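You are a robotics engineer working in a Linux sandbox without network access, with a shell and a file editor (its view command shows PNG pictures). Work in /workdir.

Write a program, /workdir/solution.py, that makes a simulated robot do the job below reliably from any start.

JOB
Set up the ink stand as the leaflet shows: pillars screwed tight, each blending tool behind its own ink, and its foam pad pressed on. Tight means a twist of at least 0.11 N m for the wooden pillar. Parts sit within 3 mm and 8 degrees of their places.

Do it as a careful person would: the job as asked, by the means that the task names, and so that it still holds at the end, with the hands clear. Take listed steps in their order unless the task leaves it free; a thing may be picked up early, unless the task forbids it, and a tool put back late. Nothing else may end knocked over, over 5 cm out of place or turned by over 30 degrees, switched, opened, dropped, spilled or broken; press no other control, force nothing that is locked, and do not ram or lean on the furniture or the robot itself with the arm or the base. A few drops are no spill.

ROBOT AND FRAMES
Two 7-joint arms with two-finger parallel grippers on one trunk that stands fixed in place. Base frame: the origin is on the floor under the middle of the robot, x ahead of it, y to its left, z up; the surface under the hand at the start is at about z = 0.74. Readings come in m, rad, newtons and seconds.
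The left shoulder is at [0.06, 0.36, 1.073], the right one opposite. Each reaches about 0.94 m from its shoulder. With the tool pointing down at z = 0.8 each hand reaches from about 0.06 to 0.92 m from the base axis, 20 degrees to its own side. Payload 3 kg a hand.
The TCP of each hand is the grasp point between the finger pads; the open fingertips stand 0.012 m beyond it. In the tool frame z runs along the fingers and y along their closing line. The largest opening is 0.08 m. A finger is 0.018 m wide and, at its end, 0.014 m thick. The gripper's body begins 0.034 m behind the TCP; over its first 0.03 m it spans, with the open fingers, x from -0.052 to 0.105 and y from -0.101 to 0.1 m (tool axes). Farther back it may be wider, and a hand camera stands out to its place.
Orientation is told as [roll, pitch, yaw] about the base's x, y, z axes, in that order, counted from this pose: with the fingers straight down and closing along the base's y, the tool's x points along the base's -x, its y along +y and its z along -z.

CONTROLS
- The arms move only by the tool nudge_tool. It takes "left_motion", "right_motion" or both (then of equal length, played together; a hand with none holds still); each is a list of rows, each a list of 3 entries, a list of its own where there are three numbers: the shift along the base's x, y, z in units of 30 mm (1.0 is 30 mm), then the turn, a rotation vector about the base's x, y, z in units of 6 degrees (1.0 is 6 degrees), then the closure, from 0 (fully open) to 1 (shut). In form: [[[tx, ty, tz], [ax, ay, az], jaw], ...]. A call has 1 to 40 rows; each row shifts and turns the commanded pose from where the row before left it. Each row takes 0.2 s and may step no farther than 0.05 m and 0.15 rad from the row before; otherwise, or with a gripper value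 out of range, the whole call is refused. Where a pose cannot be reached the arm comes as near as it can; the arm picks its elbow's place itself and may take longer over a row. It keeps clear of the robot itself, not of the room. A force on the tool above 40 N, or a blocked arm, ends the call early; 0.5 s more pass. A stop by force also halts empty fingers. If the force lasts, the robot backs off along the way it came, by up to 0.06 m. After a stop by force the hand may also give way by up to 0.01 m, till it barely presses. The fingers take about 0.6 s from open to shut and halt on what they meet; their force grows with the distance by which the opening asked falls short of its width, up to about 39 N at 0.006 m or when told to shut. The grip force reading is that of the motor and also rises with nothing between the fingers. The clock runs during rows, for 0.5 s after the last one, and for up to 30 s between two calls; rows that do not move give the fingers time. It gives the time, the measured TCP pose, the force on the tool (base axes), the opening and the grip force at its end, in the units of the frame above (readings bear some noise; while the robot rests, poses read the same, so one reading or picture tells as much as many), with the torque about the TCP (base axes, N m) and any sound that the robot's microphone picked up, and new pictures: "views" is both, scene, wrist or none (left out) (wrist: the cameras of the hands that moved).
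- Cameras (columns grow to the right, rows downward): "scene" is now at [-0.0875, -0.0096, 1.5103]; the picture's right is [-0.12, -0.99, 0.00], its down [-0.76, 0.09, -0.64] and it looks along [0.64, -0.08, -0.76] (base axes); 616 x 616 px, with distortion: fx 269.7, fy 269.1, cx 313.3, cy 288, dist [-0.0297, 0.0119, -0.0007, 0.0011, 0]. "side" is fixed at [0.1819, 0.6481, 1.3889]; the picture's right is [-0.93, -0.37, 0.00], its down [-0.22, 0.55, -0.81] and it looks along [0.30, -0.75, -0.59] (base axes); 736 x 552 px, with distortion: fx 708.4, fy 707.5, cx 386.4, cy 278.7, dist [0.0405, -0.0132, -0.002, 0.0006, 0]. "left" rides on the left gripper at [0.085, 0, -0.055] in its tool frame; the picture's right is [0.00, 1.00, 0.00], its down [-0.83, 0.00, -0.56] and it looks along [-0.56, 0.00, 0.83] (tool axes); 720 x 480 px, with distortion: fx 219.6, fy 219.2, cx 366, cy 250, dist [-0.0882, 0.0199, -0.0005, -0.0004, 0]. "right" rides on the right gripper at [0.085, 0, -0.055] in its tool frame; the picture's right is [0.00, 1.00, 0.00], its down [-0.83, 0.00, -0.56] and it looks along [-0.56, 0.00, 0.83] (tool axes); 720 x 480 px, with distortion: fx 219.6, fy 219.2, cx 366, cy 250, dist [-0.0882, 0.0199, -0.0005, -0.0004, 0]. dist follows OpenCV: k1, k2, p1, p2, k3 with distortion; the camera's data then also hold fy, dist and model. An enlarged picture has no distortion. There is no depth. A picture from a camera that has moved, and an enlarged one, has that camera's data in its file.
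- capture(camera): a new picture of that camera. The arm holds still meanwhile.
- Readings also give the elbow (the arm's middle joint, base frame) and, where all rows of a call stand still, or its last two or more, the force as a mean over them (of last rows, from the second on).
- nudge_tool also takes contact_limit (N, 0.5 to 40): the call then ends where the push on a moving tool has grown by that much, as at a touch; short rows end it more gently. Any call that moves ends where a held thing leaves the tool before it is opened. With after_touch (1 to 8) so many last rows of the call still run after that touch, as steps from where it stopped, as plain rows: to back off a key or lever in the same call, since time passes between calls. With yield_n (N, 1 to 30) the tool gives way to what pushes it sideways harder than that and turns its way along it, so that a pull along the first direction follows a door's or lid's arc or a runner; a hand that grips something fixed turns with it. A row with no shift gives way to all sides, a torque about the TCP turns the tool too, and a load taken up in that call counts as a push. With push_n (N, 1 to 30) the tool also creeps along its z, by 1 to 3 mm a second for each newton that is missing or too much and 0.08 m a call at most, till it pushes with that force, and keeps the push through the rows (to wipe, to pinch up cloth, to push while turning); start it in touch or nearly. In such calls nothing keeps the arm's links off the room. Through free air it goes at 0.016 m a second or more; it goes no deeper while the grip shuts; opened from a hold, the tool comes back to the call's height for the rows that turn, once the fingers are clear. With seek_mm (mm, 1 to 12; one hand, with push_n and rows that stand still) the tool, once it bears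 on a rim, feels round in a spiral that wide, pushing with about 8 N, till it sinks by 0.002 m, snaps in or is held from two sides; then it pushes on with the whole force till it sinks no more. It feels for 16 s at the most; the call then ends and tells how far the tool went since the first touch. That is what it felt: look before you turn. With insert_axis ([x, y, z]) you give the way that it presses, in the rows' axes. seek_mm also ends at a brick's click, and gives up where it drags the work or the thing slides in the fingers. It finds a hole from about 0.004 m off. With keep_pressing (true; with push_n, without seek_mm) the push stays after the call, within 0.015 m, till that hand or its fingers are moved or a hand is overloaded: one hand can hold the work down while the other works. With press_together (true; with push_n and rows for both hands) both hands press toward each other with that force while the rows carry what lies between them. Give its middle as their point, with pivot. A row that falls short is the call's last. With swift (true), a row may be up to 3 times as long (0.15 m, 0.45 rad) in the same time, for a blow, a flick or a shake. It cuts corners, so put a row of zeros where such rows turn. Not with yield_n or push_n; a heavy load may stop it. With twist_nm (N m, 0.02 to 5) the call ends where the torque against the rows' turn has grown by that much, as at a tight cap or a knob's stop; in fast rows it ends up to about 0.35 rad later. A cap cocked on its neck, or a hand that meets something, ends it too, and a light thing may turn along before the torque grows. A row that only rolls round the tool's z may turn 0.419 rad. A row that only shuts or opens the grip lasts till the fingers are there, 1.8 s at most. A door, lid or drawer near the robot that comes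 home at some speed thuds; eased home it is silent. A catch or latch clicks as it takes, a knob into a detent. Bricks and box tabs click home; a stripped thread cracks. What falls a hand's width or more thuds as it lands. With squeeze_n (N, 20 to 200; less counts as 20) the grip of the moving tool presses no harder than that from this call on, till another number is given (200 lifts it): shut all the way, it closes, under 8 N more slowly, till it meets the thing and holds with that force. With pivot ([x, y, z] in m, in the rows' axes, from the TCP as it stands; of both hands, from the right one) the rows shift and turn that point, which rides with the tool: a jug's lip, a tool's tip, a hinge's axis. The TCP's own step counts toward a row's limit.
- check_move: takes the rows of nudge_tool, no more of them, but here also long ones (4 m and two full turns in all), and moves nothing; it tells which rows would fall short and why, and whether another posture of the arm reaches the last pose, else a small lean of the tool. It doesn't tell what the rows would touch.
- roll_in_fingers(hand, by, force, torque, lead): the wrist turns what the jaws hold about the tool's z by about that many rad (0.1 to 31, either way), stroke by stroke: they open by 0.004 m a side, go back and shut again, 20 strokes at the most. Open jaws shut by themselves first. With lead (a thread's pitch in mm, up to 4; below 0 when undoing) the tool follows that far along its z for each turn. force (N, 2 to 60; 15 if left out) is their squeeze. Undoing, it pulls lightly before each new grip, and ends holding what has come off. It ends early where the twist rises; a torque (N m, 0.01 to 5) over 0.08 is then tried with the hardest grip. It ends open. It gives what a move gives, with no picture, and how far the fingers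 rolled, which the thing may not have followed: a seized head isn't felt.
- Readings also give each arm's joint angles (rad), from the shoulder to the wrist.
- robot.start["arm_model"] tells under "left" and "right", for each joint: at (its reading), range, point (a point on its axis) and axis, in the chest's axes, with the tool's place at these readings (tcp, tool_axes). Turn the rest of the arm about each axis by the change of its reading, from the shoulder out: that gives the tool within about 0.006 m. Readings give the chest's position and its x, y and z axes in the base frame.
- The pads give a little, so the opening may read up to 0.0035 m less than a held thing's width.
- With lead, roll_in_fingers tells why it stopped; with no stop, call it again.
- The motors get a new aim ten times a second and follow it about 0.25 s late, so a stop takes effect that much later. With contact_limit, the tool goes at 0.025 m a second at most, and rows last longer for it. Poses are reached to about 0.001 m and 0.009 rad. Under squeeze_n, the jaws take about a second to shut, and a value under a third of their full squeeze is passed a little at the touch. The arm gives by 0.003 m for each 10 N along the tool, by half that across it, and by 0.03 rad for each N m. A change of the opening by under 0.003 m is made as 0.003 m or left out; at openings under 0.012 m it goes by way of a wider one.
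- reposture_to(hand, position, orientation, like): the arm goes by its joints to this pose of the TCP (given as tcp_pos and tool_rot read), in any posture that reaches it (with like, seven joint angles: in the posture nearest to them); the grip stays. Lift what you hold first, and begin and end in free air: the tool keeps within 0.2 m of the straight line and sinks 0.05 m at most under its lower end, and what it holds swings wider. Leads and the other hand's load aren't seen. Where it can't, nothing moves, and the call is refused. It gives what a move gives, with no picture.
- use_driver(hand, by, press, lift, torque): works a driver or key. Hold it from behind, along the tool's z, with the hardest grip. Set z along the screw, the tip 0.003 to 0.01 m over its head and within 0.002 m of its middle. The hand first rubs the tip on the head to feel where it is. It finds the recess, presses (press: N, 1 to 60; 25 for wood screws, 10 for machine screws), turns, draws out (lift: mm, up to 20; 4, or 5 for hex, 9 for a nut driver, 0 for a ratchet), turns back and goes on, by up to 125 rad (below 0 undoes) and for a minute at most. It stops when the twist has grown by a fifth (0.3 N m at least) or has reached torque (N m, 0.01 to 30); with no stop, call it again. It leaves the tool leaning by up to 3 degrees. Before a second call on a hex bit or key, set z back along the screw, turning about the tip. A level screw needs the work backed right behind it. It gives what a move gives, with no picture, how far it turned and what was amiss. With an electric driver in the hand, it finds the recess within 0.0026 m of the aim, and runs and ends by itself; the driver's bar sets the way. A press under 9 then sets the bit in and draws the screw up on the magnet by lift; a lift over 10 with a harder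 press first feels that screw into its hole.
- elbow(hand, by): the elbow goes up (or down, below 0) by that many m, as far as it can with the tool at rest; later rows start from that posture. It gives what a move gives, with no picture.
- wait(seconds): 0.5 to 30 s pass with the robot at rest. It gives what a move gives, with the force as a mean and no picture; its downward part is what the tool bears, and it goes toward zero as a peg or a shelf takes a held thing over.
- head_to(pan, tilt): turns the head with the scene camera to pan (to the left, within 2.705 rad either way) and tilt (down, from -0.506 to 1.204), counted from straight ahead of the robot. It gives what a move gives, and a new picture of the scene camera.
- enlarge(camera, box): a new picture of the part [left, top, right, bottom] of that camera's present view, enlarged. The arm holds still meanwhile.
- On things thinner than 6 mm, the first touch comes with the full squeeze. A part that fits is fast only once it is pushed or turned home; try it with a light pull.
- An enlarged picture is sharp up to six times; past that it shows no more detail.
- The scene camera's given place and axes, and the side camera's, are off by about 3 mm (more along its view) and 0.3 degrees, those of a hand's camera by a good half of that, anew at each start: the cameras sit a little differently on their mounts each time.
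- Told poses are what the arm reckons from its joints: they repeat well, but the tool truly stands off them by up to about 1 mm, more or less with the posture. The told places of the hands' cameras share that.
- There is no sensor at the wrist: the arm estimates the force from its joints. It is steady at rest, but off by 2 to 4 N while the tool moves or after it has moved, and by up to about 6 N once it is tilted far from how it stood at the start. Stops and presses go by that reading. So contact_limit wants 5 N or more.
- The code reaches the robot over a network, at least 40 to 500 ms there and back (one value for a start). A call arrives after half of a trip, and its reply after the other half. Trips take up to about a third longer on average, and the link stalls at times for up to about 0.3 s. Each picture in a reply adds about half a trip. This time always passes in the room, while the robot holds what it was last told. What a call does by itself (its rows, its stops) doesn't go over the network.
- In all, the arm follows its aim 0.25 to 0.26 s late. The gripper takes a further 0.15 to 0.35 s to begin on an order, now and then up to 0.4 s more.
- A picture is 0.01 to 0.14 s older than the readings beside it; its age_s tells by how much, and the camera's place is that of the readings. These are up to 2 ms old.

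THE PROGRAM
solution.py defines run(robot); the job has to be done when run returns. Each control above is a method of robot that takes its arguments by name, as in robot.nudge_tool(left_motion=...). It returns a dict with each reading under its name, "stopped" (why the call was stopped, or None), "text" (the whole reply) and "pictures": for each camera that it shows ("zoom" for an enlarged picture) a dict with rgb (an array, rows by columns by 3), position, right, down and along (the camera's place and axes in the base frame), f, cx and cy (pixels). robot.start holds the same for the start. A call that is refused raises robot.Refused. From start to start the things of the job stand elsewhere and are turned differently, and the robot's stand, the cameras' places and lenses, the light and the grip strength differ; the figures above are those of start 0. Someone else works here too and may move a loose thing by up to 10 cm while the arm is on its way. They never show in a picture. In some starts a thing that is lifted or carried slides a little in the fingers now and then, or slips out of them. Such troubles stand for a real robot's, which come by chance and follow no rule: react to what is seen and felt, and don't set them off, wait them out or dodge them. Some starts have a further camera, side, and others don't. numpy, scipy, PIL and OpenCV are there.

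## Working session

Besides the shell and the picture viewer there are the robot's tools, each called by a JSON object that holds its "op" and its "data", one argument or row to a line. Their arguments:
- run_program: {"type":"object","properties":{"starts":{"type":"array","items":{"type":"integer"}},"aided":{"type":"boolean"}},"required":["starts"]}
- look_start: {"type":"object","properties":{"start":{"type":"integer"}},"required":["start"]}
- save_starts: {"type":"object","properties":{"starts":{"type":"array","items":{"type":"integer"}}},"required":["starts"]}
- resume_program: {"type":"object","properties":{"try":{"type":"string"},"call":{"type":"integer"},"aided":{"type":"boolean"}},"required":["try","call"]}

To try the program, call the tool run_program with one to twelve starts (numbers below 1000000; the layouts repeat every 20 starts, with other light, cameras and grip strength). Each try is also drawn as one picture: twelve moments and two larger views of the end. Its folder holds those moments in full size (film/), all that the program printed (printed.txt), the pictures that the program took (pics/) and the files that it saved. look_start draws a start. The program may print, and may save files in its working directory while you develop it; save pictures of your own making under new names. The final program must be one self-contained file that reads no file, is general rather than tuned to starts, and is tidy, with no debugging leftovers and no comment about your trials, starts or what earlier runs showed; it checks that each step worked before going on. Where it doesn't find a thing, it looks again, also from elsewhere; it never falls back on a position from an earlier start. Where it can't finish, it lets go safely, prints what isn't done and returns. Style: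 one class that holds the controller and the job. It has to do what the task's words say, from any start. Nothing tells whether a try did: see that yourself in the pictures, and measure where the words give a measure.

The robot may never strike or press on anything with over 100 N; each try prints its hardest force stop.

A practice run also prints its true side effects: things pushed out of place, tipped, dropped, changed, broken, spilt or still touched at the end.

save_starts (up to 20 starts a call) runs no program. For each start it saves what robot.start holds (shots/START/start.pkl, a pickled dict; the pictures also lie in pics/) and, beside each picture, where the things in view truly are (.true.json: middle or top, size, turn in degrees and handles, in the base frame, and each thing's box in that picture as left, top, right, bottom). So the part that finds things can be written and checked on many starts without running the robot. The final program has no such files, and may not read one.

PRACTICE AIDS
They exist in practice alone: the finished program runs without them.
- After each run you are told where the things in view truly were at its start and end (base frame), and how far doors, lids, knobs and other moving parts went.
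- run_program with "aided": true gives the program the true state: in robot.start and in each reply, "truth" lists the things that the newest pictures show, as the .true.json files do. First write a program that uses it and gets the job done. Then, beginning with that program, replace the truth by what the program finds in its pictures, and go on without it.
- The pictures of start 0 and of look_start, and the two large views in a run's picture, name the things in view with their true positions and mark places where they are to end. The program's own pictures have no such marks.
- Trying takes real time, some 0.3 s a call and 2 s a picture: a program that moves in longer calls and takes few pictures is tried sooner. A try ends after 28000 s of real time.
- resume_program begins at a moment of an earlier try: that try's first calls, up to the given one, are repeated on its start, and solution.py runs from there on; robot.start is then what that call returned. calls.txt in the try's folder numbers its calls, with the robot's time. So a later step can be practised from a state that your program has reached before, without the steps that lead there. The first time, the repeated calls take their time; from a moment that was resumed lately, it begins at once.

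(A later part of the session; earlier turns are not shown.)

```bash
cd /workdir && cat src/p3_vision.py src/p4_find.py
```

```text
# ---------------------------------------------------------------- pictures

def camera_pose(picture):
    axes = np.column_stack([picture["right"], picture["down"], picture["along"]])
    return frame(Rotation.from_matrix(axes).as_matrix(), picture["position"])


def make_view(picture, pose, gains=(1, 1, 1), screens=()):
    """An undistorted picture with its camera; screens are the solids that may hide things in it."""
    image = picture["rgb"].astype(np.float32) * np.float32(gains)
    image *= np.clip(130 / (np.percentile(image[::4, ::4].max(-1), 75) + 1), 1, 2.5)
    return SimpleNamespace(pose=pose, f=picture["f"], middle=np.array([picture["cx"], picture["cy"]]),
                           image=image, blurred={}, maps={}, screens=list(screens))


def behind(view, solids):
    """The same view, in which whatever lies well behind the solids counts as hidden."""
    cores = [(shape, into, half - 0.0012) for shape, into, half in solids]
    return SimpleNamespace(**{**vars(view), "screens": view.screens + cores})


def project(view, points):
    local = apply(inverse(view.pose), points)
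    return view.f * local[..., :2] / np.maximum(local[..., 2:], 1e-3) + view.middle


def inside(view, pixels, border=2):
    rows, columns = view.image.shape[:2]
    return ((pixels >= border) & (pixels <= [columns - 1 - border, rows - 1 - border])).all(-1)


def sample(image, pixels):
    spots = np.float32(pixels).reshape(len(pixels), -1, 2)
    values = cv2.remap(image, spots, None, cv2.INTER_LINEAR, borderMode=cv2.BORDER_REPLICATE)
    return values.reshape(np.shape(pixels)[:-1] + image.shape[2:])


def smoothed(view, sigma):
    level = int(np.clip(np.round(2 * np.log2(sigma / 0.7)), 0, 8))
    if level not in view.blurred:
        view.blurred[level] = cv2.GaussianBlur(view.image, (0, 0), 0.7 * 2 ** (level / 2))
    return view.blurred[level]


def edge_samples(edge, eye, spacing):
    """Points on one edge of a shape, with the edge's direction and the outward one at each."""
    name, *size, _ = edge
    if name == "ring":
        x, y, z, radius = size
        angles = np.linspace(0, 2 * np.pi, max(10, int(2 * np.pi * radius / spacing)), endpoint=False)
        outward = np.c_[np.cos(angles), np.sin(angles), 0 * angles]
        return [x, y, z] + radius * outward, outward[:, [1, 0, 2]] * [-1, 1, 0], outward
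    lines = []
    if name == "rect":
        x, y, z, half_x, half_y = size
        for way in (-1, 1):
            lines.append(([x + way * half_x, y, z], [0, 1, 0], half_y - 0.002, [way, 0, 0]))
            lines.append(([x, y + way * half_y, z], [1, 0, 0], half_x - 0.002, [0, way, 0]))
    else:
        z0, z1, radius = size
        for way in (-1, 1):
            angle = heading(eye) + way * np.arccos(min(1, radius / (np.hypot(eye[0], eye[1]) + 1e-9)))
            out = np.array([np.cos(angle), np.sin(angle), 0])
            out = np.sign(out) if name == "corners" else out
            if np.hypot(eye[0], eye[1]) > 2 * radius:
                lines.append((radius * out + UP * (z0 + z1) / 2, UP, (z1 - z0) / 2, out))
    rows = [np.zeros((0, 9))]
    for middle, along, half, out in lines:
        steps = np.linspace(-half, half, max(3, int(2 * half / spacing) + 1))[:, None]
        rows.append(np.r_[middle, along, out] + steps * np.r_[along, np.zeros(6)])
    return np.hsplit(np.concatenate(rows), 3)


def outline(kind, pose, view, screened=True):
    """The edge points of a thing that the view shows."""
    eye = apply(inverse(pose), view.pose[:3, 3])
    spacing = {"leaflet": 0.01, "plate": 0.003, "rail": 0.003}.get(kind, 0.002)
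    parts = [edge_samples(edge, eye, spacing) for edge in EDGES[kind]]
    index = np.concatenate([np.full(len(part[0]), k) for k, part in enumerate(parts)])
    local, along, outward = (np.concatenate(column) for column in zip(*parts))
    points = apply(pose, local)
    pixels = project(view, points)
    tangent = unit(project(view, apply(pose, local + 1e-4 * along)) - pixels)
    normal = tangent[:, ::-1] * [1, -1]
    out = project(view, apply(pose, local + 1e-4 * outward)) - pixels
    normal *= np.where((normal * out).sum(1) < 0, -1, 1)[:, None]
    shown = ~hidden(placed(SOLIDS[kind], np.eye(4)), local, eye, -0.0002)
    whole = int(shown.sum())
    if screened:
        shown &= inside(view, pixels) & ~hidden(view.screens, points, view.pose[:3, 3], 0.0005)
    sign = np.array([edge[-1] for edge in EDGES[kind]])[index]
    return SimpleNamespace(points=points[shown], pixels=pixels[shown], normal=normal[shown],
                           sign=sign[shown], index=index[shown], whole=whole)


def contrast(change, level, sign):
    """How strongly a change of colour, from the inside outward, speaks for an edge of that sign."""
    third = np.full(3, 1 / 3, np.float32)
    grey = change @ third
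    strength = np.where(sign == 0, np.sqrt(np.abs(3 * (change ** 2 @ third) - 2 * grey ** 2)), -sign * grey)
    return np.maximum(strength, 0) / (level @ third + 40)


def find_edges(kind, pose, view, reach):
    """Looks across a thing's outline, up to reach to either side, for the edges in the picture."""
    found = outline(kind, pose, view)
    if len(found.points) < 6:
        return None
    local = apply(inverse(view.pose), found.points)
    found.scale = local[:, 2] / view.f
    step = np.maximum(reach / found.scale / 10, 0.3)
    blur = max(0.7, 0.8 * float(np.median(step)))
    across = np.arange(-12, 13)[None, :, None, None] * (step[:, None] * found.normal)[:, None, None]
    along = np.arange(-2, 3)[None, None, :, None] * 1.5 * blur * (found.normal[:, ::-1] * [1, -1])[:, None, None]
    profile = sample(smoothed(view, blur), found.pixels[:, None, None] + across + along).mean(2)
    slope = (profile[:, 2:] - profile[:, :-2]) * (np.hypot(blur, 1.0) / step)[:, None, None]
    strength = contrast(slope, profile[:, 1:-1], found.sign[:, None])
    left, middle, right = strength[:, :-2], strength[:, 1:-1], strength[:, 2:]
    merit = np.where((middle >= left) & (middle > right), np.sqrt(np.minimum(middle, 0.25)), 0)
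    best = (merit * np.exp(-0.5 * (np.arange(-10, 11) / 9) ** 2)).argmax(1)
    left, middle, right, merit = (a[np.arange(len(best)), best] for a in (left, middle, right, merit))
    fraction = np.clip(0.5 * (right - left) / np.maximum(2 * middle - left - right, 1e-9), -0.5, 0.5)
    found.offset = (best - 10 + fraction) * step * found.scale
    found.trust = np.where(merit > 0, np.clip((middle - 0.015) / 0.05, 0, 1), 0)
    lean = -(found.normal * local[:, :2]).sum(1) / local[:, 2]
    found.direction = np.c_[found.normal, lean] @ view.pose[:3, :3].T
    found.noise = np.hypot(0.5 * found.scale, 0.00012)
    return found


def robust_step(jacobian, found, reach, drift, freedom):
    """The least-squares step that explains the edge offsets; outliers lose their weight."""
    offset, trust, noise = (np.concatenate([getattr(f, key) for f in found])
                            for key in ("offset", "trust", "noise"))
    stiffness = np.linalg.inv(freedom @ freedom.T)
    step = np.zeros(len(drift))
    for width in (0.6, 0.4, 0.25, 0.15):
        spread = np.maximum(width * reach, 1.5 * noise)
        weight = 0.2 * trust / (1 + ((offset - jacobian @ step) / spread) ** 2) ** 2 / spread ** 2
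        step = np.linalg.solve((jacobian.T * weight) @ jacobian + stiffness,
                               jacobian.T @ (weight * offset) - stiffness @ drift)
    return step


def motion_jacobian(found, centre):
    return np.c_[found.direction, np.cross(found.points - centre, found.direction)]


def agreement(found):
    """The share of an outline that lies on edges; an outline that is mostly hidden counts less."""
    if not found:
        return 0.0
    hits = sum((f.trust * np.exp(-0.5 * (f.offset / (3 * f.noise)) ** 2)).sum() for f in found)
    return float(hits / sum(max(len(f.points), min(40, 0.5 * f.whole)) for f in found))


def fit(kind, guess, views, freedom, reach=0.003, axes=np.eye(3)):
    """Fits a shape to the views. freedom is how far each of the six motions, along axes, may be off."""
    freedom = np.kron(np.eye(2), axes) @ np.diag(freedom)
    pose, found = guess, []
    for width in np.r_[reach, np.geomspace(reach, 0.0008, 4), 0.0008]:
        found = [f for f in (find_edges(kind, pose, view, width) for view in views) if f]
        if not found:
            break
        jacobian = np.concatenate([motion_jacobian(f, pose[:3, 3]) for f in found])
        pose = stepped(pose, robust_step(jacobian, found, width, difference(pose, guess), freedom))
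    return pose, agreement(found)


def fit_mount(plate, views):
    """Fits the plate and the error of a hand camera's mount together, from several sides."""
    told = [view.pose for view in views]
    freedom = np.diag([0.01, 0.01, 0.0005, 0.002, 0.002, 0.02] + [0.002] * 3 + [0.004] * 3)
    total, correction, found = np.zeros(12), np.eye(4), []
    for width in (0.005, 0.004, 0.003, 0.002, 0.0012, 0.001, 0.001):
        pairs = [(view, find_edges("plate", plate, view, width)) for view in views]
        found = [f for _, f in pairs if f]
        if not found:
            break
        jacobian = np.concatenate([
            np.c_[motion_jacobian(f, plate[:3, 3]),
                  -motion_jacobian(f, view.pose[:3, 3]) @ np.kron(np.eye(2), view.pose[:3, :3])]
            for view, f in pairs if f])
        step = robust_step(jacobian, found, width, total, freedom)
        total += step
        plate, correction = stepped(plate, step[:6]), correction @ stepped(np.eye(4), step[6:])
        for view, pose in zip(views, told):
            view.pose = pose @ correction
    return plate, correction, agreement(found)


# ---------------------------------------------------------------- finding things

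def paint_samples(kind, paint, pose, views):
    """The colours that the views show where a thing has that paint."""
    lines = [edge_samples(line, UP, 0.003) for line in PAINTS[kind][paint]]
    local = np.concatenate([line[0] for line in lines])
    body, points, colours = placed(SOLIDS[kind], np.eye(4)), apply(pose, local), [np.zeros((0, 3))]
    for view in views:
        towards = unit(apply(inverse(pose), view.pose[:3, 3]) - local)
        facing = distance_to(body, local + 0.001 * towards) - distance_to(body, local) > 0.0003
        pixels = project(view, points)
        shown = facing & inside(view, pixels) & ~hidden(view.screens, points, view.pose[:3, 3], 0.001)
        shown &= ~hidden(placed(SOLIDS[kind], pose), points, view.pose[:3, 3], -0.0002)
        if shown.any():
            colours.append(sample(smoothed(view, 0.7), pixels[shown]))
    return np.concatenate(colours)


def shade(colours):
    """Hue in degrees, saturation and brightness of a set of colours."""
    typical = np.float32(np.median(colours, 0))
    hue, saturation, brightness = cv2.cvtColor(typical[None, None], cv2.COLOR_RGB2HSV)[0, 0]
    return (hue + 60) % 360 - 60, saturation, brightness


def outside(value, limits):
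    return max(limits[0] - value, value - limits[1], 0)


def paint_match(kind, pose, views, skip=()):
    """How well the colours at a pose suit that kind of thing, from 0 to 1, and the hue of its ink."""
    misfit, ink = 0.0, None
    in_shadow = any(apart(view.pose, pose) < 0.19 for view in views)
    for paint in PAINTS[kind]:
        colours = paint_samples(kind, paint, pose, views)
        if len(colours) >= 4 and paint not in skip:
            (hue, saturation, brightness), (hues, saturations, (darkest, brightest)) = shade(colours), SHADES[paint]
            misfit += (outside(hue, hues) / 6) ** 2 + (outside(saturation, saturations) / 0.1) ** 2
            misfit += (outside(brightness, (0 if in_shadow else darkest, brightest)) / 25) ** 2
            ink = hue if paint == "ink" else ink
    return float(np.exp(-0.5 * misfit)), ink


def edge_maps(view, step):
    """For 16 directions, how clearly any edge and a bright-to-dark one show within half a step."""
    spread = max(1, round(0.5 * step * view.f / (view.pose[2, 3] - TABLE_Z)))
    if spread not in view.maps:
        image = smoothed(view, 1.0)
        dx, dy = (cv2.Sobel(image, -1, *order, scale=0.35) for order in ((1, 0), (0, 1)))
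        disc = cv2.getStructuringElement(cv2.MORPH_ELLIPSE, (2 * spread + 1,) * 2)
        full = np.hypot(contrast(dx, image, 0), contrast(dy, image, 0)) + 1e-6
        maps = np.zeros((2, 16) + full.shape, np.uint8)
        for k in range(8):
            change = np.float32(np.cos(k * np.pi / 8)) * dx + np.float32(np.sin(k * np.pi / 8)) * dy
            strength = contrast(change, image, 0)
            clear = np.uint8(255 * np.clip((strength - 0.02) / 0.08, 0, 1) * np.minimum(strength / full, 1) ** 8)
            falls = change.sum(-1) < 0
            for slot, part in (((0, k), clear), ((1, k), clear * falls), ((1, k + 8), clear * ~falls)):
                maps[slot] = cv2.GaussianBlur(cv2.dilate(part, disc), (0, 0), 0.5 * spread)
            maps[0, k + 8] = maps[0, k]
        view.maps[spread] = maps
    return view.maps[spread]


def scan(kind, rotation, spots, view, step):
    """How well the outline of a thing, turned that way, lies on edges at each of the nearby spots."""
    middle = spots.mean(0)
    shape = outline(kind, frame(rotation, middle), view, screened=False)
    some = np.linspace(0, len(shape.points) - 1, min(70, len(shape.points))).astype(int)
    normal = shape.normal[some] * np.where(shape.sign[some] < 0, -1, 1)[:, None]
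    direction = np.round(np.arctan2(normal[:, 1], normal[:, 0]) * 8 / np.pi).astype(int) % 16
    local = np.float32(apply(inverse(view.pose), shape.points[some]).T)[:, None] \
        + np.float32(((spots - middle) @ view.pose[:3, :3]).T)[:, :, None]
    pixels = local[:2] * np.float32(view.f) / np.maximum(local[2], 0.01) + np.float32(view.middle + 0.5)[:, None, None]
    column, row = (np.clip(p, 0, size - 1).astype(int) for p, size in zip(pixels, view.image.shape[1::-1]))
    within = (np.abs(column - pixels[0]) < 1) & (np.abs(row - pixels[1]) < 1)
    return (edge_maps(view, step)[np.abs(shape.sign[some]), direction, row, column] * within).mean(1) / 255


def busy(view, spots, step):
    """Which spots have edges of every direction around them, as any small thing has."""
    if "busy" not in view.maps:
        size = round(0.06 * view.f / (view.pose[2, 3] - TABLE_Z))
        groups = edge_maps(view, step)[0, :8].reshape((4, 2) + view.image.shape[:2]).max(1)
        view.maps["busy"] = np.sort([cv2.blur(group, (size, size)) for group in groups], 0)[1]
    return sample(view.maps["busy"], project(view, spots)) > 4


def tiles(origin, x_range, y_range, step, count=36):
    """A grid of points on a rectangle, cut into square tiles."""
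    xs, ys = (np.arange(low, high + step, step) for low, high in (x_range, y_range))
    return [apply(origin, np.stack(np.meshgrid(x, y, [0]), -1).reshape(-1, 3))
            for x in np.array_split(xs, -(-len(xs) // count)) for y in np.array_split(ys, -(-len(ys) // count))]


def likely_poses(kind, stances, grid, views, step):
    """Tries a thing at each spot of the grid in each stance; yields poses with their views, the best first."""
    peaks = []
    for tile in grid:
        middle = tile.mean(0)
        showing = [view for view in views if inside(view, project(view, tile[::7])).mean() > 0.3]
        for view in sorted(showing, key=lambda v: np.linalg.norm(v.pose[:3, 3] - middle))[:2]:
            spots = tile[busy(view, tile + 0.015 * UP, step)]
            for stance in stances if len(spots) else ():
                scores = scan(kind, stance[:3, :3], spots + stance[:3, 3], view, step)
                while scores.max() > 0.3:
                    spot = spots[scores.argmax()]
                    peaks.append((scores.max(), shift(*spot) @ stance, view))
                    scores[np.linalg.norm(spots - spot, axis=1) < 8 * step] = 0
    chosen = np.zeros((0, 3))
    for _, pose, view in sorted(peaks, key=lambda peak: -peak[0])[:1000]:
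        crowd = (np.linalg.norm(chosen - pose[:3, 3], axis=1) < 8 * step).sum()
        if crowd < 3 and paint_match(kind, pose, [view], ("brass", "dark"))[0] > 0.2:
            chosen = np.r_[chosen, pose[None, :3, 3]]
            yield pose, view


def find_flat(kind, rotations, grid, step, view, axes=np.eye(3)):
    """The pose of a flat shape whose middle lies somewhere on the grid, and how well it fits."""
    guesses = likely_poses(kind, list(map(frame, rotations)), grid, [view], step)
    fits = [fit(kind, pose, [view], [2 * step, 2 * step, 0.4 * step, 0.002, 0.002, 0.1], 1.2 * step, axes)
            for pose, _ in itertools.islice(guesses, 9)]
    return max(fits, key=lambda result: result[1], default=(None, 0.0))


def name_inks(hues, inks=tuple(INKS)):
    """Gives each of up to five hues an ink of its own; None where no ink is left that suits it."""
    def misfit(hue, ink):
        return 2.0 if hue is None else outside(hue, INKS[ink]) + 0.01 * abs(hue - np.mean(INKS[ink]))

    best = min(itertools.permutations(inks, len(hues)),
               key=lambda names: sum(min(m, 4) for m in map(misfit, hues, names)))
    return [ink if misfit(hue, ink) < 4 else None for hue, ink in zip(hues, best)]


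def read_order(leaflet, view):
    """The inks from left to right in the leaflet's drawing from above, or None."""
    rotations = [leaflet[:3, :3] @ spin(z=angle) for angle in (-0.06, 0, 0.06)]
    grid = tiles(leaflet, (-0.14, 0.14), (-0.19, 0.19), 0.002, 50)
    drawing, quality = find_flat("drawing", rotations, grid, 0.002, view, leaflet[:3, :3])
    if quality < 0.5:
        return None

    def colours(x, y):
        spots = [(x + dx, y + dy, 0) for dx in (-0.004, 0, 0.004) for dy in (-0.004, 0, 0.004)]
        return sample(view.image, project(view, apply(drawing, DRAWING_SCALE * np.array(spots))))

    grey = np.median(np.concatenate([colours(POCKET_X, y) for y in (-STUD_Y, STUD_Y)]), 0)
    pads, cubes = (name_inks([shade(colours(x, y) / grey)[0] for y in PLACES_Y]) for x in (STUD_X, POCKET_X))
    return pads if pads == cubes and None not in pads else None


def surface_under(solids, points):
    """The height of the topmost of the level solids at each point."""
    level = np.full(len(points), -np.inf)
    for solid in solids:
        pose = inverse(solid[1])
        if tilt_of(pose) < 0.1:
            over = distance_to([solid], np.c_[points[:, :2], np.full(len(points), pose[2, 3])]) < 0
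            level[over] = np.maximum(level[over], pose[2, 3] + solid[2][2])
    return level


def foot_depth(kind, rotation, solids=None):
    """How far below its middle a thing reaches, with all its solids or the first few."""
    return -(corners_of(SOLIDS[kind][:solids]) @ rotation[2]).min()


def body_of(kind, pose):
    return apply(pose, skin(SOLIDS[kind]))


def flattened(kind, pose):
    """The pose of a slanting thing if it lay level, as low as it now reaches."""
    level = levelled(pose, np.pi)
    return shift(z=body_of(kind, pose)[:, 2].min() - body_of(kind, level)[:, 2].min()) @ level


def unsunk(kind, pose, ground):
    """The pose, raised by as much as it seems to have sunk into the ground."""
    points = apply(pose, skin(SOLIDS[kind][:1]))
    depths = surface_under(ground, points) - points[:, 2]
    return shift(z=max(0, depths.max()) if depths.max() < (0.003 if kind == "cube" else 0.009) else 0) @ pose


def brassiness(pose, views):
    colours = paint_samples("pillar", "brass", pose, views)
    return np.mean((colours[:, 1] - colours[:, 2]) / (colours[:, 0] + 40)) if len(colours) >= 4 else 0.22


def judged(kind, guess, views, freedom, reach=0.004, axes=np.eye(3)):
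    """A fitted thing with the hue of its ink and its merit: how well edges and colours agree."""
    pose, quality = fit(kind, guess, views, freedom, reach, axes)
    match, hue = paint_match(kind, pose, views)
    return SimpleNamespace(kind=kind, pose=pose, quality=quality, merit=quality * match, hue=hue,
                           seat=None, checked=False)


def best_of(first, others, margin=0.05):
    """The first sighting, unless one of the others is clearly better."""
    best = max(others, key=lambda thing: thing.merit, default=first)
    return best if best.merit > first.merit + margin else first


def flat_pad(near, ground, views):
    """The best sighting of a pad that lies flat on the ground near a point."""
    level = surface_under(ground, near[None])[0] + PAD_HEIGHT / 2
    guesses = [shift(near[0] + x, near[1] + y, level) for x, y in itertools.product((-0.003, 0, 0.003), repeat=2)]
    return max((judged("pad", guess, views, [0.004, 0.004, 0.0003] + [0.002] * 3, 0.003) for guess in guesses),
               key=lambda thing: thing.merit)


def sighting(kind, guess, views):
    """Fits a loose thing in all six motions; where it fits poorly, also from other leans."""
    marks = apply(guess, [(0, y, 0) for y in (PLACES_Y if kind == "rail" else [0])])
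    views = [view for view in views if inside(view, project(view, marks), 5).any()]
    freedom = [0.006] * 3 + [0.05 if kind == "pad" or kind == "tool" and tilt_of(guess) < 0.5 else 0.2] * 3
    best = judged(kind, guess, views, freedom)
    if kind == "pillar" and tilt_of(best.pose) > 0.8:
        reverse = best.pose @ frame(spin(x=np.pi))
        if brassiness(reverse, views) > brassiness(best.pose, views):
            guess, best = reverse, judged(kind, reverse, views, freedom)
    if kind == "rail":
        slid = [best.pose @ shift(y=y) for y in PLACES_Y if y]
        best = best_of(best, (judged(kind, pose, views, freedom) for pose in slid))
    if best.merit < 0.78 and best.quality > 0.3:
        leans = [np.array([0, 0, 0, 0.3 * np.cos(a), 0.3 * np.sin(a), 0]) for a in np.arange(5) * 0.4 * np.pi]
        best = best_of(best, (judged(kind, stepped(guess, lean), views, freedom) for lean in leans))
    return best


def triangulated(kind, pose, view, views):
    """The pose, slid along the view's line of sight to where the other views show the thing too."""
    ray = view.pose[:3, 3] - pose[:3, 3]
    rises = np.linspace(-0.024, 0.024, 25)
    spots = pose[:3, 3] + rises[:, None] * ray / ray[2]
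    scores = sum(scan(kind, pose[:3, :3], spots, other, 0.003) for other in views)
    return frame(pose[:3, :3], spots[np.argmax(scores - 6 * np.abs(rises))])


def sightings(kind, rests, region, ground, views, known, wanted):
    """Things of one kind that the views seem to show on the ground, beside the known ones."""
    step = 0.006 if kind == "rail" else 0.003
    turn = 2 * np.pi / {"rail": 72, "pillar": 35, "tool": 36}.get(kind, 24)
    grid = [np.c_[tile[:, :2], surface_under(ground, tile)] for tile in tiles(*region, step)]
    stances = []
    for tilt, period in rests:
        height = foot_depth(kind, spin(y=tilt), 1 if tilt or rests is USUAL_RESTS["tool"] else None)
        stances += [frame(spin(z=yaw) @ spin(y=tilt), height * UP) for yaw in np.arange(0, max(period, turn), turn)]
    seen, taken = [], [solid for thing in known for solid in placed(SOLIDS[thing.kind], thing.pose)]
    guesses = ((pose, view) for pose, view in likely_poses(kind, stances, grid, views, step)
               if distance_to(taken, pose[None, :3, 3])[0] > 0.002)
    for pose, view in itertools.islice(guesses, 40):
        pose, quality = fit(kind, pose, [view], [0.004, 0.004, 0.003, 0.03, 0.03, 0.15], 1.3 * step)
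        thing = sighting(kind, triangulated(kind, pose, view, views), views) if quality > 0.3 else None
        if thing and distance_to(taken + ground, thing.pose[None, :3, 3])[0] > 0 \
                and body_of(kind, thing.pose)[:, 2].min() > TABLE_Z - 0.012:
            seen.append(thing)
            if thing.merit > 0.84 and overlap(thing, taken, views) < 0.3:
                taken += placed(SOLIDS[kind], thing.pose)
                wanted -= 1
                if not wanted:
                    break
    return seen


def overlap(thing, solids, views):
    """The least share of a thing's outline that lies before or behind the solids in any view."""
    shares = []
    for view in views:
        shape, eye = outline(thing.kind, thing.pose, view), view.pose[:3, 3]
        if len(shape.points) > 0.4 * shape.whole:
            shares.append(hidden(solids, 2 * shape.points - eye, eye, 0.0015).mean())
    return min(shares, default=1.0)


def distinct(seen, seated, views):
    """The best sightings of the missing things, less those that only borrow the edges of another thing."""
    chosen = []
    for thing in sorted(seen, key=lambda thing: 0.15 * (thing.kind == "pad") - thing.merit):
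        missing = COUNT[thing.kind] - sum(other.kind == thing.kind for other in seated + chosen)
        rivals = chosen + [other for other in seated if other.kind != HOST[thing.kind]
                           and None not in (other.hue, thing.hue) and abs(other.hue - thing.hue) < 20]
        solids = [solid for other in rivals for solid in placed(SOLIDS[other.kind][:1], other.pose)]
        if missing and thing.merit > 0.55 and overlap(thing, solids, views) < 0.3:
            chosen.append(thing)
    return chosen
```

```bash
cd /workdir && cat src/p4b_hand.py
```

```text
# ---------------------------------------------------------------- the hand

DOWN = np.diag([-1.0, 1.0, -1.0])
CAMERA_MOUNT = frame(spin(y=-0.5966) @ spin(z=np.pi / 2), (0.085, 0, -0.055))
CAMERA_SOLIDS = [box(0.07, 0.106, -0.016, 0.016, -0.1, -0.047), box(0.02, 0.07, -0.016, 0.016, -0.11, -0.07)]
SIGHT_LINE = np.linspace(0.25, 1, 12)[:, None] * CAMERA_MOUNT[:3, 3]
WIDTH = {"pillar": 0.024, "rail": 0.04, "cube": 0.032, "tool": 0.03, "pad": 0.03}
PINCHES = {"pillar": (0.019, 0.027), "rail": (0.035, 0.043), "cube": (0.027, 0.039), "tool": (0.009, 0.033),
           "pad": (0.017, 0.033)}
PERIOD = {"rail": np.pi, "cube": np.pi / 2}

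# Ways to hold each kind: cost, leans of the hand about its closing line in degrees, the pinched
# point (x, z) of the thing, and how far that point lies beyond the TCP.
GRIPS = {
    "pillar": [(0, [0], (0, 0.021), 0.0035), (0, [68, 76], (0, 0.018), 0.0045),
               (1, [60, 84, -48, -55], (0, 0.018), 0.0055), (2, [70, 90, 110, -70, -90, -110], (0, 0), 0.0045),
               (3, [70, 90, 110, -70, -90, -110], (0, -0.02), 0.0045), (3, [90, -90, -110], (0, 0.022), 0.0045)],
    "rail": [(0, [0], (0, 0), 0.005), (0.5, [0], (0, 0), 0.0098)]
    + [(3 + 20 * abs(x), [0], (x, 0), 0.0098) for x in (0.066, -0.066, 0.13, -0.13)]
    + [(7, [25], (0.139, 0), 0.0105), (7, [-25], (-0.139, 0), 0.0105)],
    "cube": [(0, [-11, -17], (-0.003, 0.004), 0.007), (0, [-11, -17], (-0.003, 0.007), 0.009),
             (0.5, [-24], (-0.003, 0.005), 0.008), (1, [0, 12, 24], (0, 0.004), 0.007),
             (1, [45, 62, 75, 90, -50, -90, 115, -135, 155, -155, 180], (0, 0), 0.008)],
    "tool": [(0, [0], (0, 0.002), 0.007), (1, [12, -12], (0, 0.002), 0.008),
             (1, [58, 66, 82, 100, -42, -50, -82, -100], (0, 0), 0.004), (2, [120, -120], (0, 0), 0.004),
             (2.5, [135, -135, 150, -150, 110, -110, 82, -82], (0, -0.045), 0.008)],
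    "pad": [(0, [0], (0, 0.001), 0.008), (1, [10, -10], (0, 0.001), 0.0085),
            (1.5, [20], (-0.003, 0.001), 0.0098), (1.5, [-20], (0.003, 0.001), 0.0098),
            (2, [32], (-0.004, 0.001), 0.0115), (2, [-32], (0.004, 0.001), 0.0115),
            (1, [62, 75, 90, -50, -90, 115], (0, 0), 0.006), (1, [180, 156, -156], (0, -0.001), 0.0115)],
}


def grips(kind):
    """Each way to hold a thing: its cost and the tool's pose in the thing's frame."""
    across = frame(spin(z=np.pi / 2 if kind == "rail" else 0))
    ways = [(cost + 0.1 * rank, across @ frame(spin(y=np.radians(lean)), (x, 0, z)) @ frame(DOWN, back * UP))
            for cost, leans, (x, z), back in GRIPS[kind] for rank, lean in enumerate(leans)]
    by_the_faces = frame(spin(y=np.pi / 2)) @ frame(spin(z=np.pi / 2) @ DOWN, 0.021 * UP)
    return ways + [(3, by_the_faces)] * (kind == "tool")


def touches(point, yaws):
    """Tool poses, the more upright ones first, in which the shut fingertips rest on a point."""
    for lean in np.radians([0, -11, 11, -22, 22, -35, 35, 50]):
        yield [frame(spin(z=yaw) @ spin(y=lean) @ DOWN, point) @ shift(0.009 * np.sign(lean), 0, -0.012)
               for yaw in yaws]


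def variants(kind, pose):
    """The poses in which a thing looks the same."""
    if kind not in PERIOD:
        azimuth = heading(pose[:3, 2]) if tilt_of(pose) > 0.1 else 0.0
        pose = frame(spin(*swing(UP, pose[:3, 2])) @ spin(z=azimuth), pose[:3, 3])
    return [pose @ frame(spin(z=angle)) for angle in np.arange(0, 6.28, PERIOD.get(kind, np.pi / 12))]


def hand_solids(opening):
    solids = [box(-0.021, 0.021, -0.101, 0.101, -0.1, -0.033), box(-0.032, 0.032, -0.06, 0.06, -0.1, -0.065),
              box(-0.052, -0.028, -0.016, 0.016, -0.1, -0.039), cylinder(0.055, -0.27, -0.1)]
    for way in (-1, 1):
        for half, thickness, z0, z1 in ((0.009, 0.0145, -0.006, 0.012), (0.0105, 0.021, -0.015, -0.006),
                                        (0.0105, 0.0265, -0.033, -0.015)):
            solids.append(box(-half, half, way * opening / 2, way * (opening / 2 + thickness), z0, z1))
    return solids


@functools.lru_cache(maxsize=None)
def hand_skin(millimetres):
    return skin(hand_solids(millimetres / 1000) + CAMERA_SOLIDS)


def gauge(solids):
    """A function that gives the gaps between some points and those solids that are nearer than within."""
    poses = inverse(np.reshape([into for _, into, _ in solids], (-1, 4, 4)))
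    extents = (np.abs(poses[:, :3, :3]) * np.reshape([half for _, _, half in solids], (-1, 1, 3))).sum(2)

    def gaps(points, within):
        low, high, found = poses[:, :3, 3] - extents - within, poses[:, :3, 3] + extents + within, [within]
        for k in np.flatnonzero(((high > points.min(0)) & (low < points.max(0))).all(1)):
            near = points[points[:, 2] < high[k, 2]]
            near = near[((near > low[k]) & (near < high[k])).all(1)]
            if len(near):
                found.append(min(within, distance_to(solids[k:k + 1], near).min()))
        return np.array(found)

    return gaps


def raised(tool, height):
    """The tool drawn upward, square to its closing line."""
    return shift(*(height * unit(UP - tool[2, 1] * tool[:3, 1]))) @ tool


def alike(tool, other):
    return np.abs(difference(tool, other) * [8, 8, 1, 1, 1, 1]).max() < 0.2


def rows_between(start, goal, jaw, stride):
    """The rows of nudge_tool that lead straight from one pose to another."""
    step = difference(goal, start)
    count = int(max(np.linalg.norm(step[:3]) / stride, np.linalg.norm(step[3:]) / 0.145)) + 1
    return [[(step[:3] / count / 0.03).tolist(), (step[3:] / count / np.radians(6)).tolist(), jaw]] * count


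def still_rows(count, jaw):
    return [[[0.0, 0.0, 0.0], [0.0, 0.0, 0.0], jaw]] * count


# ---------------------------------------------------------------- the arm

EASY_POSTURE = np.array([0, -0.3, 0, 2.4, 0, 1.0, 0])
ELBOW_UP = np.array([0, 0, 2e-5, 0, 1e-5, 0, 0])
COMFORT = np.array([0.4, 0.4, 0.4, 0.2, 1.2, 0.4, 1.5])
LEVERS = np.array([1, 1, 1, 0.3, 0.3, 0.3])
WRIST_ROOM, HAND_ROOM, LONGEST_SWEEP = 0.075, 0.025, 0.55


def arm_of(start, hand):
    """An arm's model in the base frame, with each joint as a screw."""
    model, chest = start["arm_model"][hand], frame(np.transpose(start["chest axes"]), start["chest position"])
    axes, points, screws = model["axis"] @ chest[:3, :3].T, apply(chest, model["point"]), np.zeros((7, 1, 4, 4))
    screws[:, 0, :3, :3], screws[:, 0, :3, 3] = np.cross(np.eye(3), axes[:, None]), np.cross(points, axes)
    return SimpleNamespace(axes=axes, points=points, screws=screws, at=model["at"], limits=np.transpose(model["range"]),
                           tool=chest @ frame(np.transpose(model["tool_axes"]), model["tcp"]))


def forward(arm, postures):
    """For each posture: the tool's pose, three points inside the bulges of the wrist, and the Jacobian."""
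    turns = (postures - arm.at).T[..., None, None]
    moves = np.eye(4) + np.sin(turns) * arm.screws + (1 - np.cos(turns)) * (arm.screws @ arm.screws)
    links = np.stack(list(itertools.accumulate(moves, np.matmul)), 1)
    axes, points = (np.einsum("njab,jb->nja", links[..., :3, :3], local) for local in (arm.axes, arm.points))
    tools, points = links[:, -1] @ arm.tool, points + links[..., :3, 3]
    wrists = [points[:, 5] + 0.085 * axes[:, 5], points[:, 5] - 0.085 * axes[:, 5], tools[:, :3] @ [0, 0, -0.23, 1]]
    jacobians = np.concatenate([np.cross(axes, tools[:, None, :3, 3] - points), axes], 2) * LEVERS
    return tools, np.stack(wrists, 1), jacobians


def follow(arm, postures, tools, rounds=4, pull=np.zeros(7)):
    """Where the postures lead as the tool goes to new poses, and how awkward that is; infinitely if out of reach."""
    for _ in range(rounds):
        reached, _, jacobians = forward(arm, postures)
        turns = Rotation.from_matrix(tools[:, :3, :3] @ reached[:, :3, :3].swapaxes(1, 2)).as_rotvec()
        errors = np.c_[tools[:, :3, 3] - reached[:, :3, 3], turns] * LEVERS
        damping = np.diag(pull) + (1e-5 + 0.1 * (errors ** 2).sum(1))[:, None, None] * np.eye(7)
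        slopes = jacobians @ errors[..., None] - (pull * postures)[..., None]
        steps = np.linalg.solve(jacobians @ jacobians.swapaxes(1, 2) + damping, slopes)[..., 0]
        postures = postures + steps / np.maximum(1, 2 * np.abs(steps).max(1, keepdims=True))
    margins = np.minimum(postures - arm.limits[0], arm.limits[1] - postures)
    agility = np.linalg.svd(jacobians, compute_uv=False)[:, -1]
    strain = 2 * (np.maximum(1 - margins / COMFORT, 0) ** 2).sum(1) + (0.03 / agility) ** 2
    strain[((margins / COMFORT).min(1) < 0.12) | (np.abs(errors).max(1) > 0.001)] = np.inf
    return postures, strain


def easy_postures(arm, tools):
    """Joint angles for each of the tool poses, with the elbow up and the forearm little rolled."""
    offsets = tools[:, :2] @ [0, 0, -0.2, 1] - arm.points[0, :2]
    azimuths = np.arctan2(offsets[:, 1], offsets[:, 0])
    yaws = np.arctan2(-tools[:, 1, 0] - tools[:, 0, 1], tools[:, 1, 1] - tools[:, 0, 0])
    postures, middle = np.tile(EASY_POSTURE, (len(tools), 1)), arm.limits[:, 6].mean()
    postures[:, 0] = arm.axes[0, 2] * azimuths
    postures[:, 6] = middle + wrap(arm.axes[0, 2] * (azimuths - yaws) - middle)
    return follow(arm, postures, tools, 12, ELBOW_UP)[0]


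def lifted(tools, level):
    """The poses, with those that are lower raised to that level."""
    tools = np.array(tools)
    tools[:, 2, 3] = np.maximum(tools[:, 2, 3], level)
    return tools


def strains(arm, tools, gaps):
    """How awkward each pose and the way down to it are for the arm; infinitely where the wrist has no room."""
    postures, worst = easy_postures(arm, tools), np.zeros(len(tools))
    worst[[gaps(wrist, WRIST_ROOM).min() < WRIST_ROOM for wrist in forward(arm, postures)[1]]] = np.inf
    for level in TABLE_Z + np.array([0, 0.07, 0.12, 0.17, 0.22]):
        lower, (postures, strain) = postures, follow(arm, postures, lifted(tools, level))
        worst = np.maximum(worst, strain + 10 * np.abs(postures - lower).max(1) ** 2)
    return worst


def next_sweep(arm, posture, ends, floor, longest, points, gaps):
    """A move by the joints from above one tool pose towards another, as low as leaves the points on the hand room."""
    postures = np.r_[[posture], easy_postures(arm, ends[1:])]
    for level in max(floor, ends[:, 2, 3].min()) + np.arange(0, 0.3, 0.025):
        tops = lifted(ends, level)
        postures, strain = follow(arm, postures, tops)
        count = int(max(apart(*tops) / 0.025, np.abs(postures[1] - postures[0]).max() / 0.08)) + 2
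        way = np.linspace(*postures, count + 1)
        tools, wrists, _ = forward(arm, way)
        if strain[1] < np.inf and gaps(np.concatenate(wrists), WRIST_ROOM).min() >= WRIST_ROOM \
                and all(gaps(apply(tool, points), HAND_ROOM).min() >= HAND_ROOM for tool in tools):
            length = np.linalg.norm(np.diff(tools[:, :3, 2:], axis=0) * [0.5, 1], axis=(1, 2)).sum()
            stop = max(1, count // int(1 + length / longest))
            return SimpleNamespace(level=level, start=tops[0], end=tools[stop], posture=way[stop])
    return None
```

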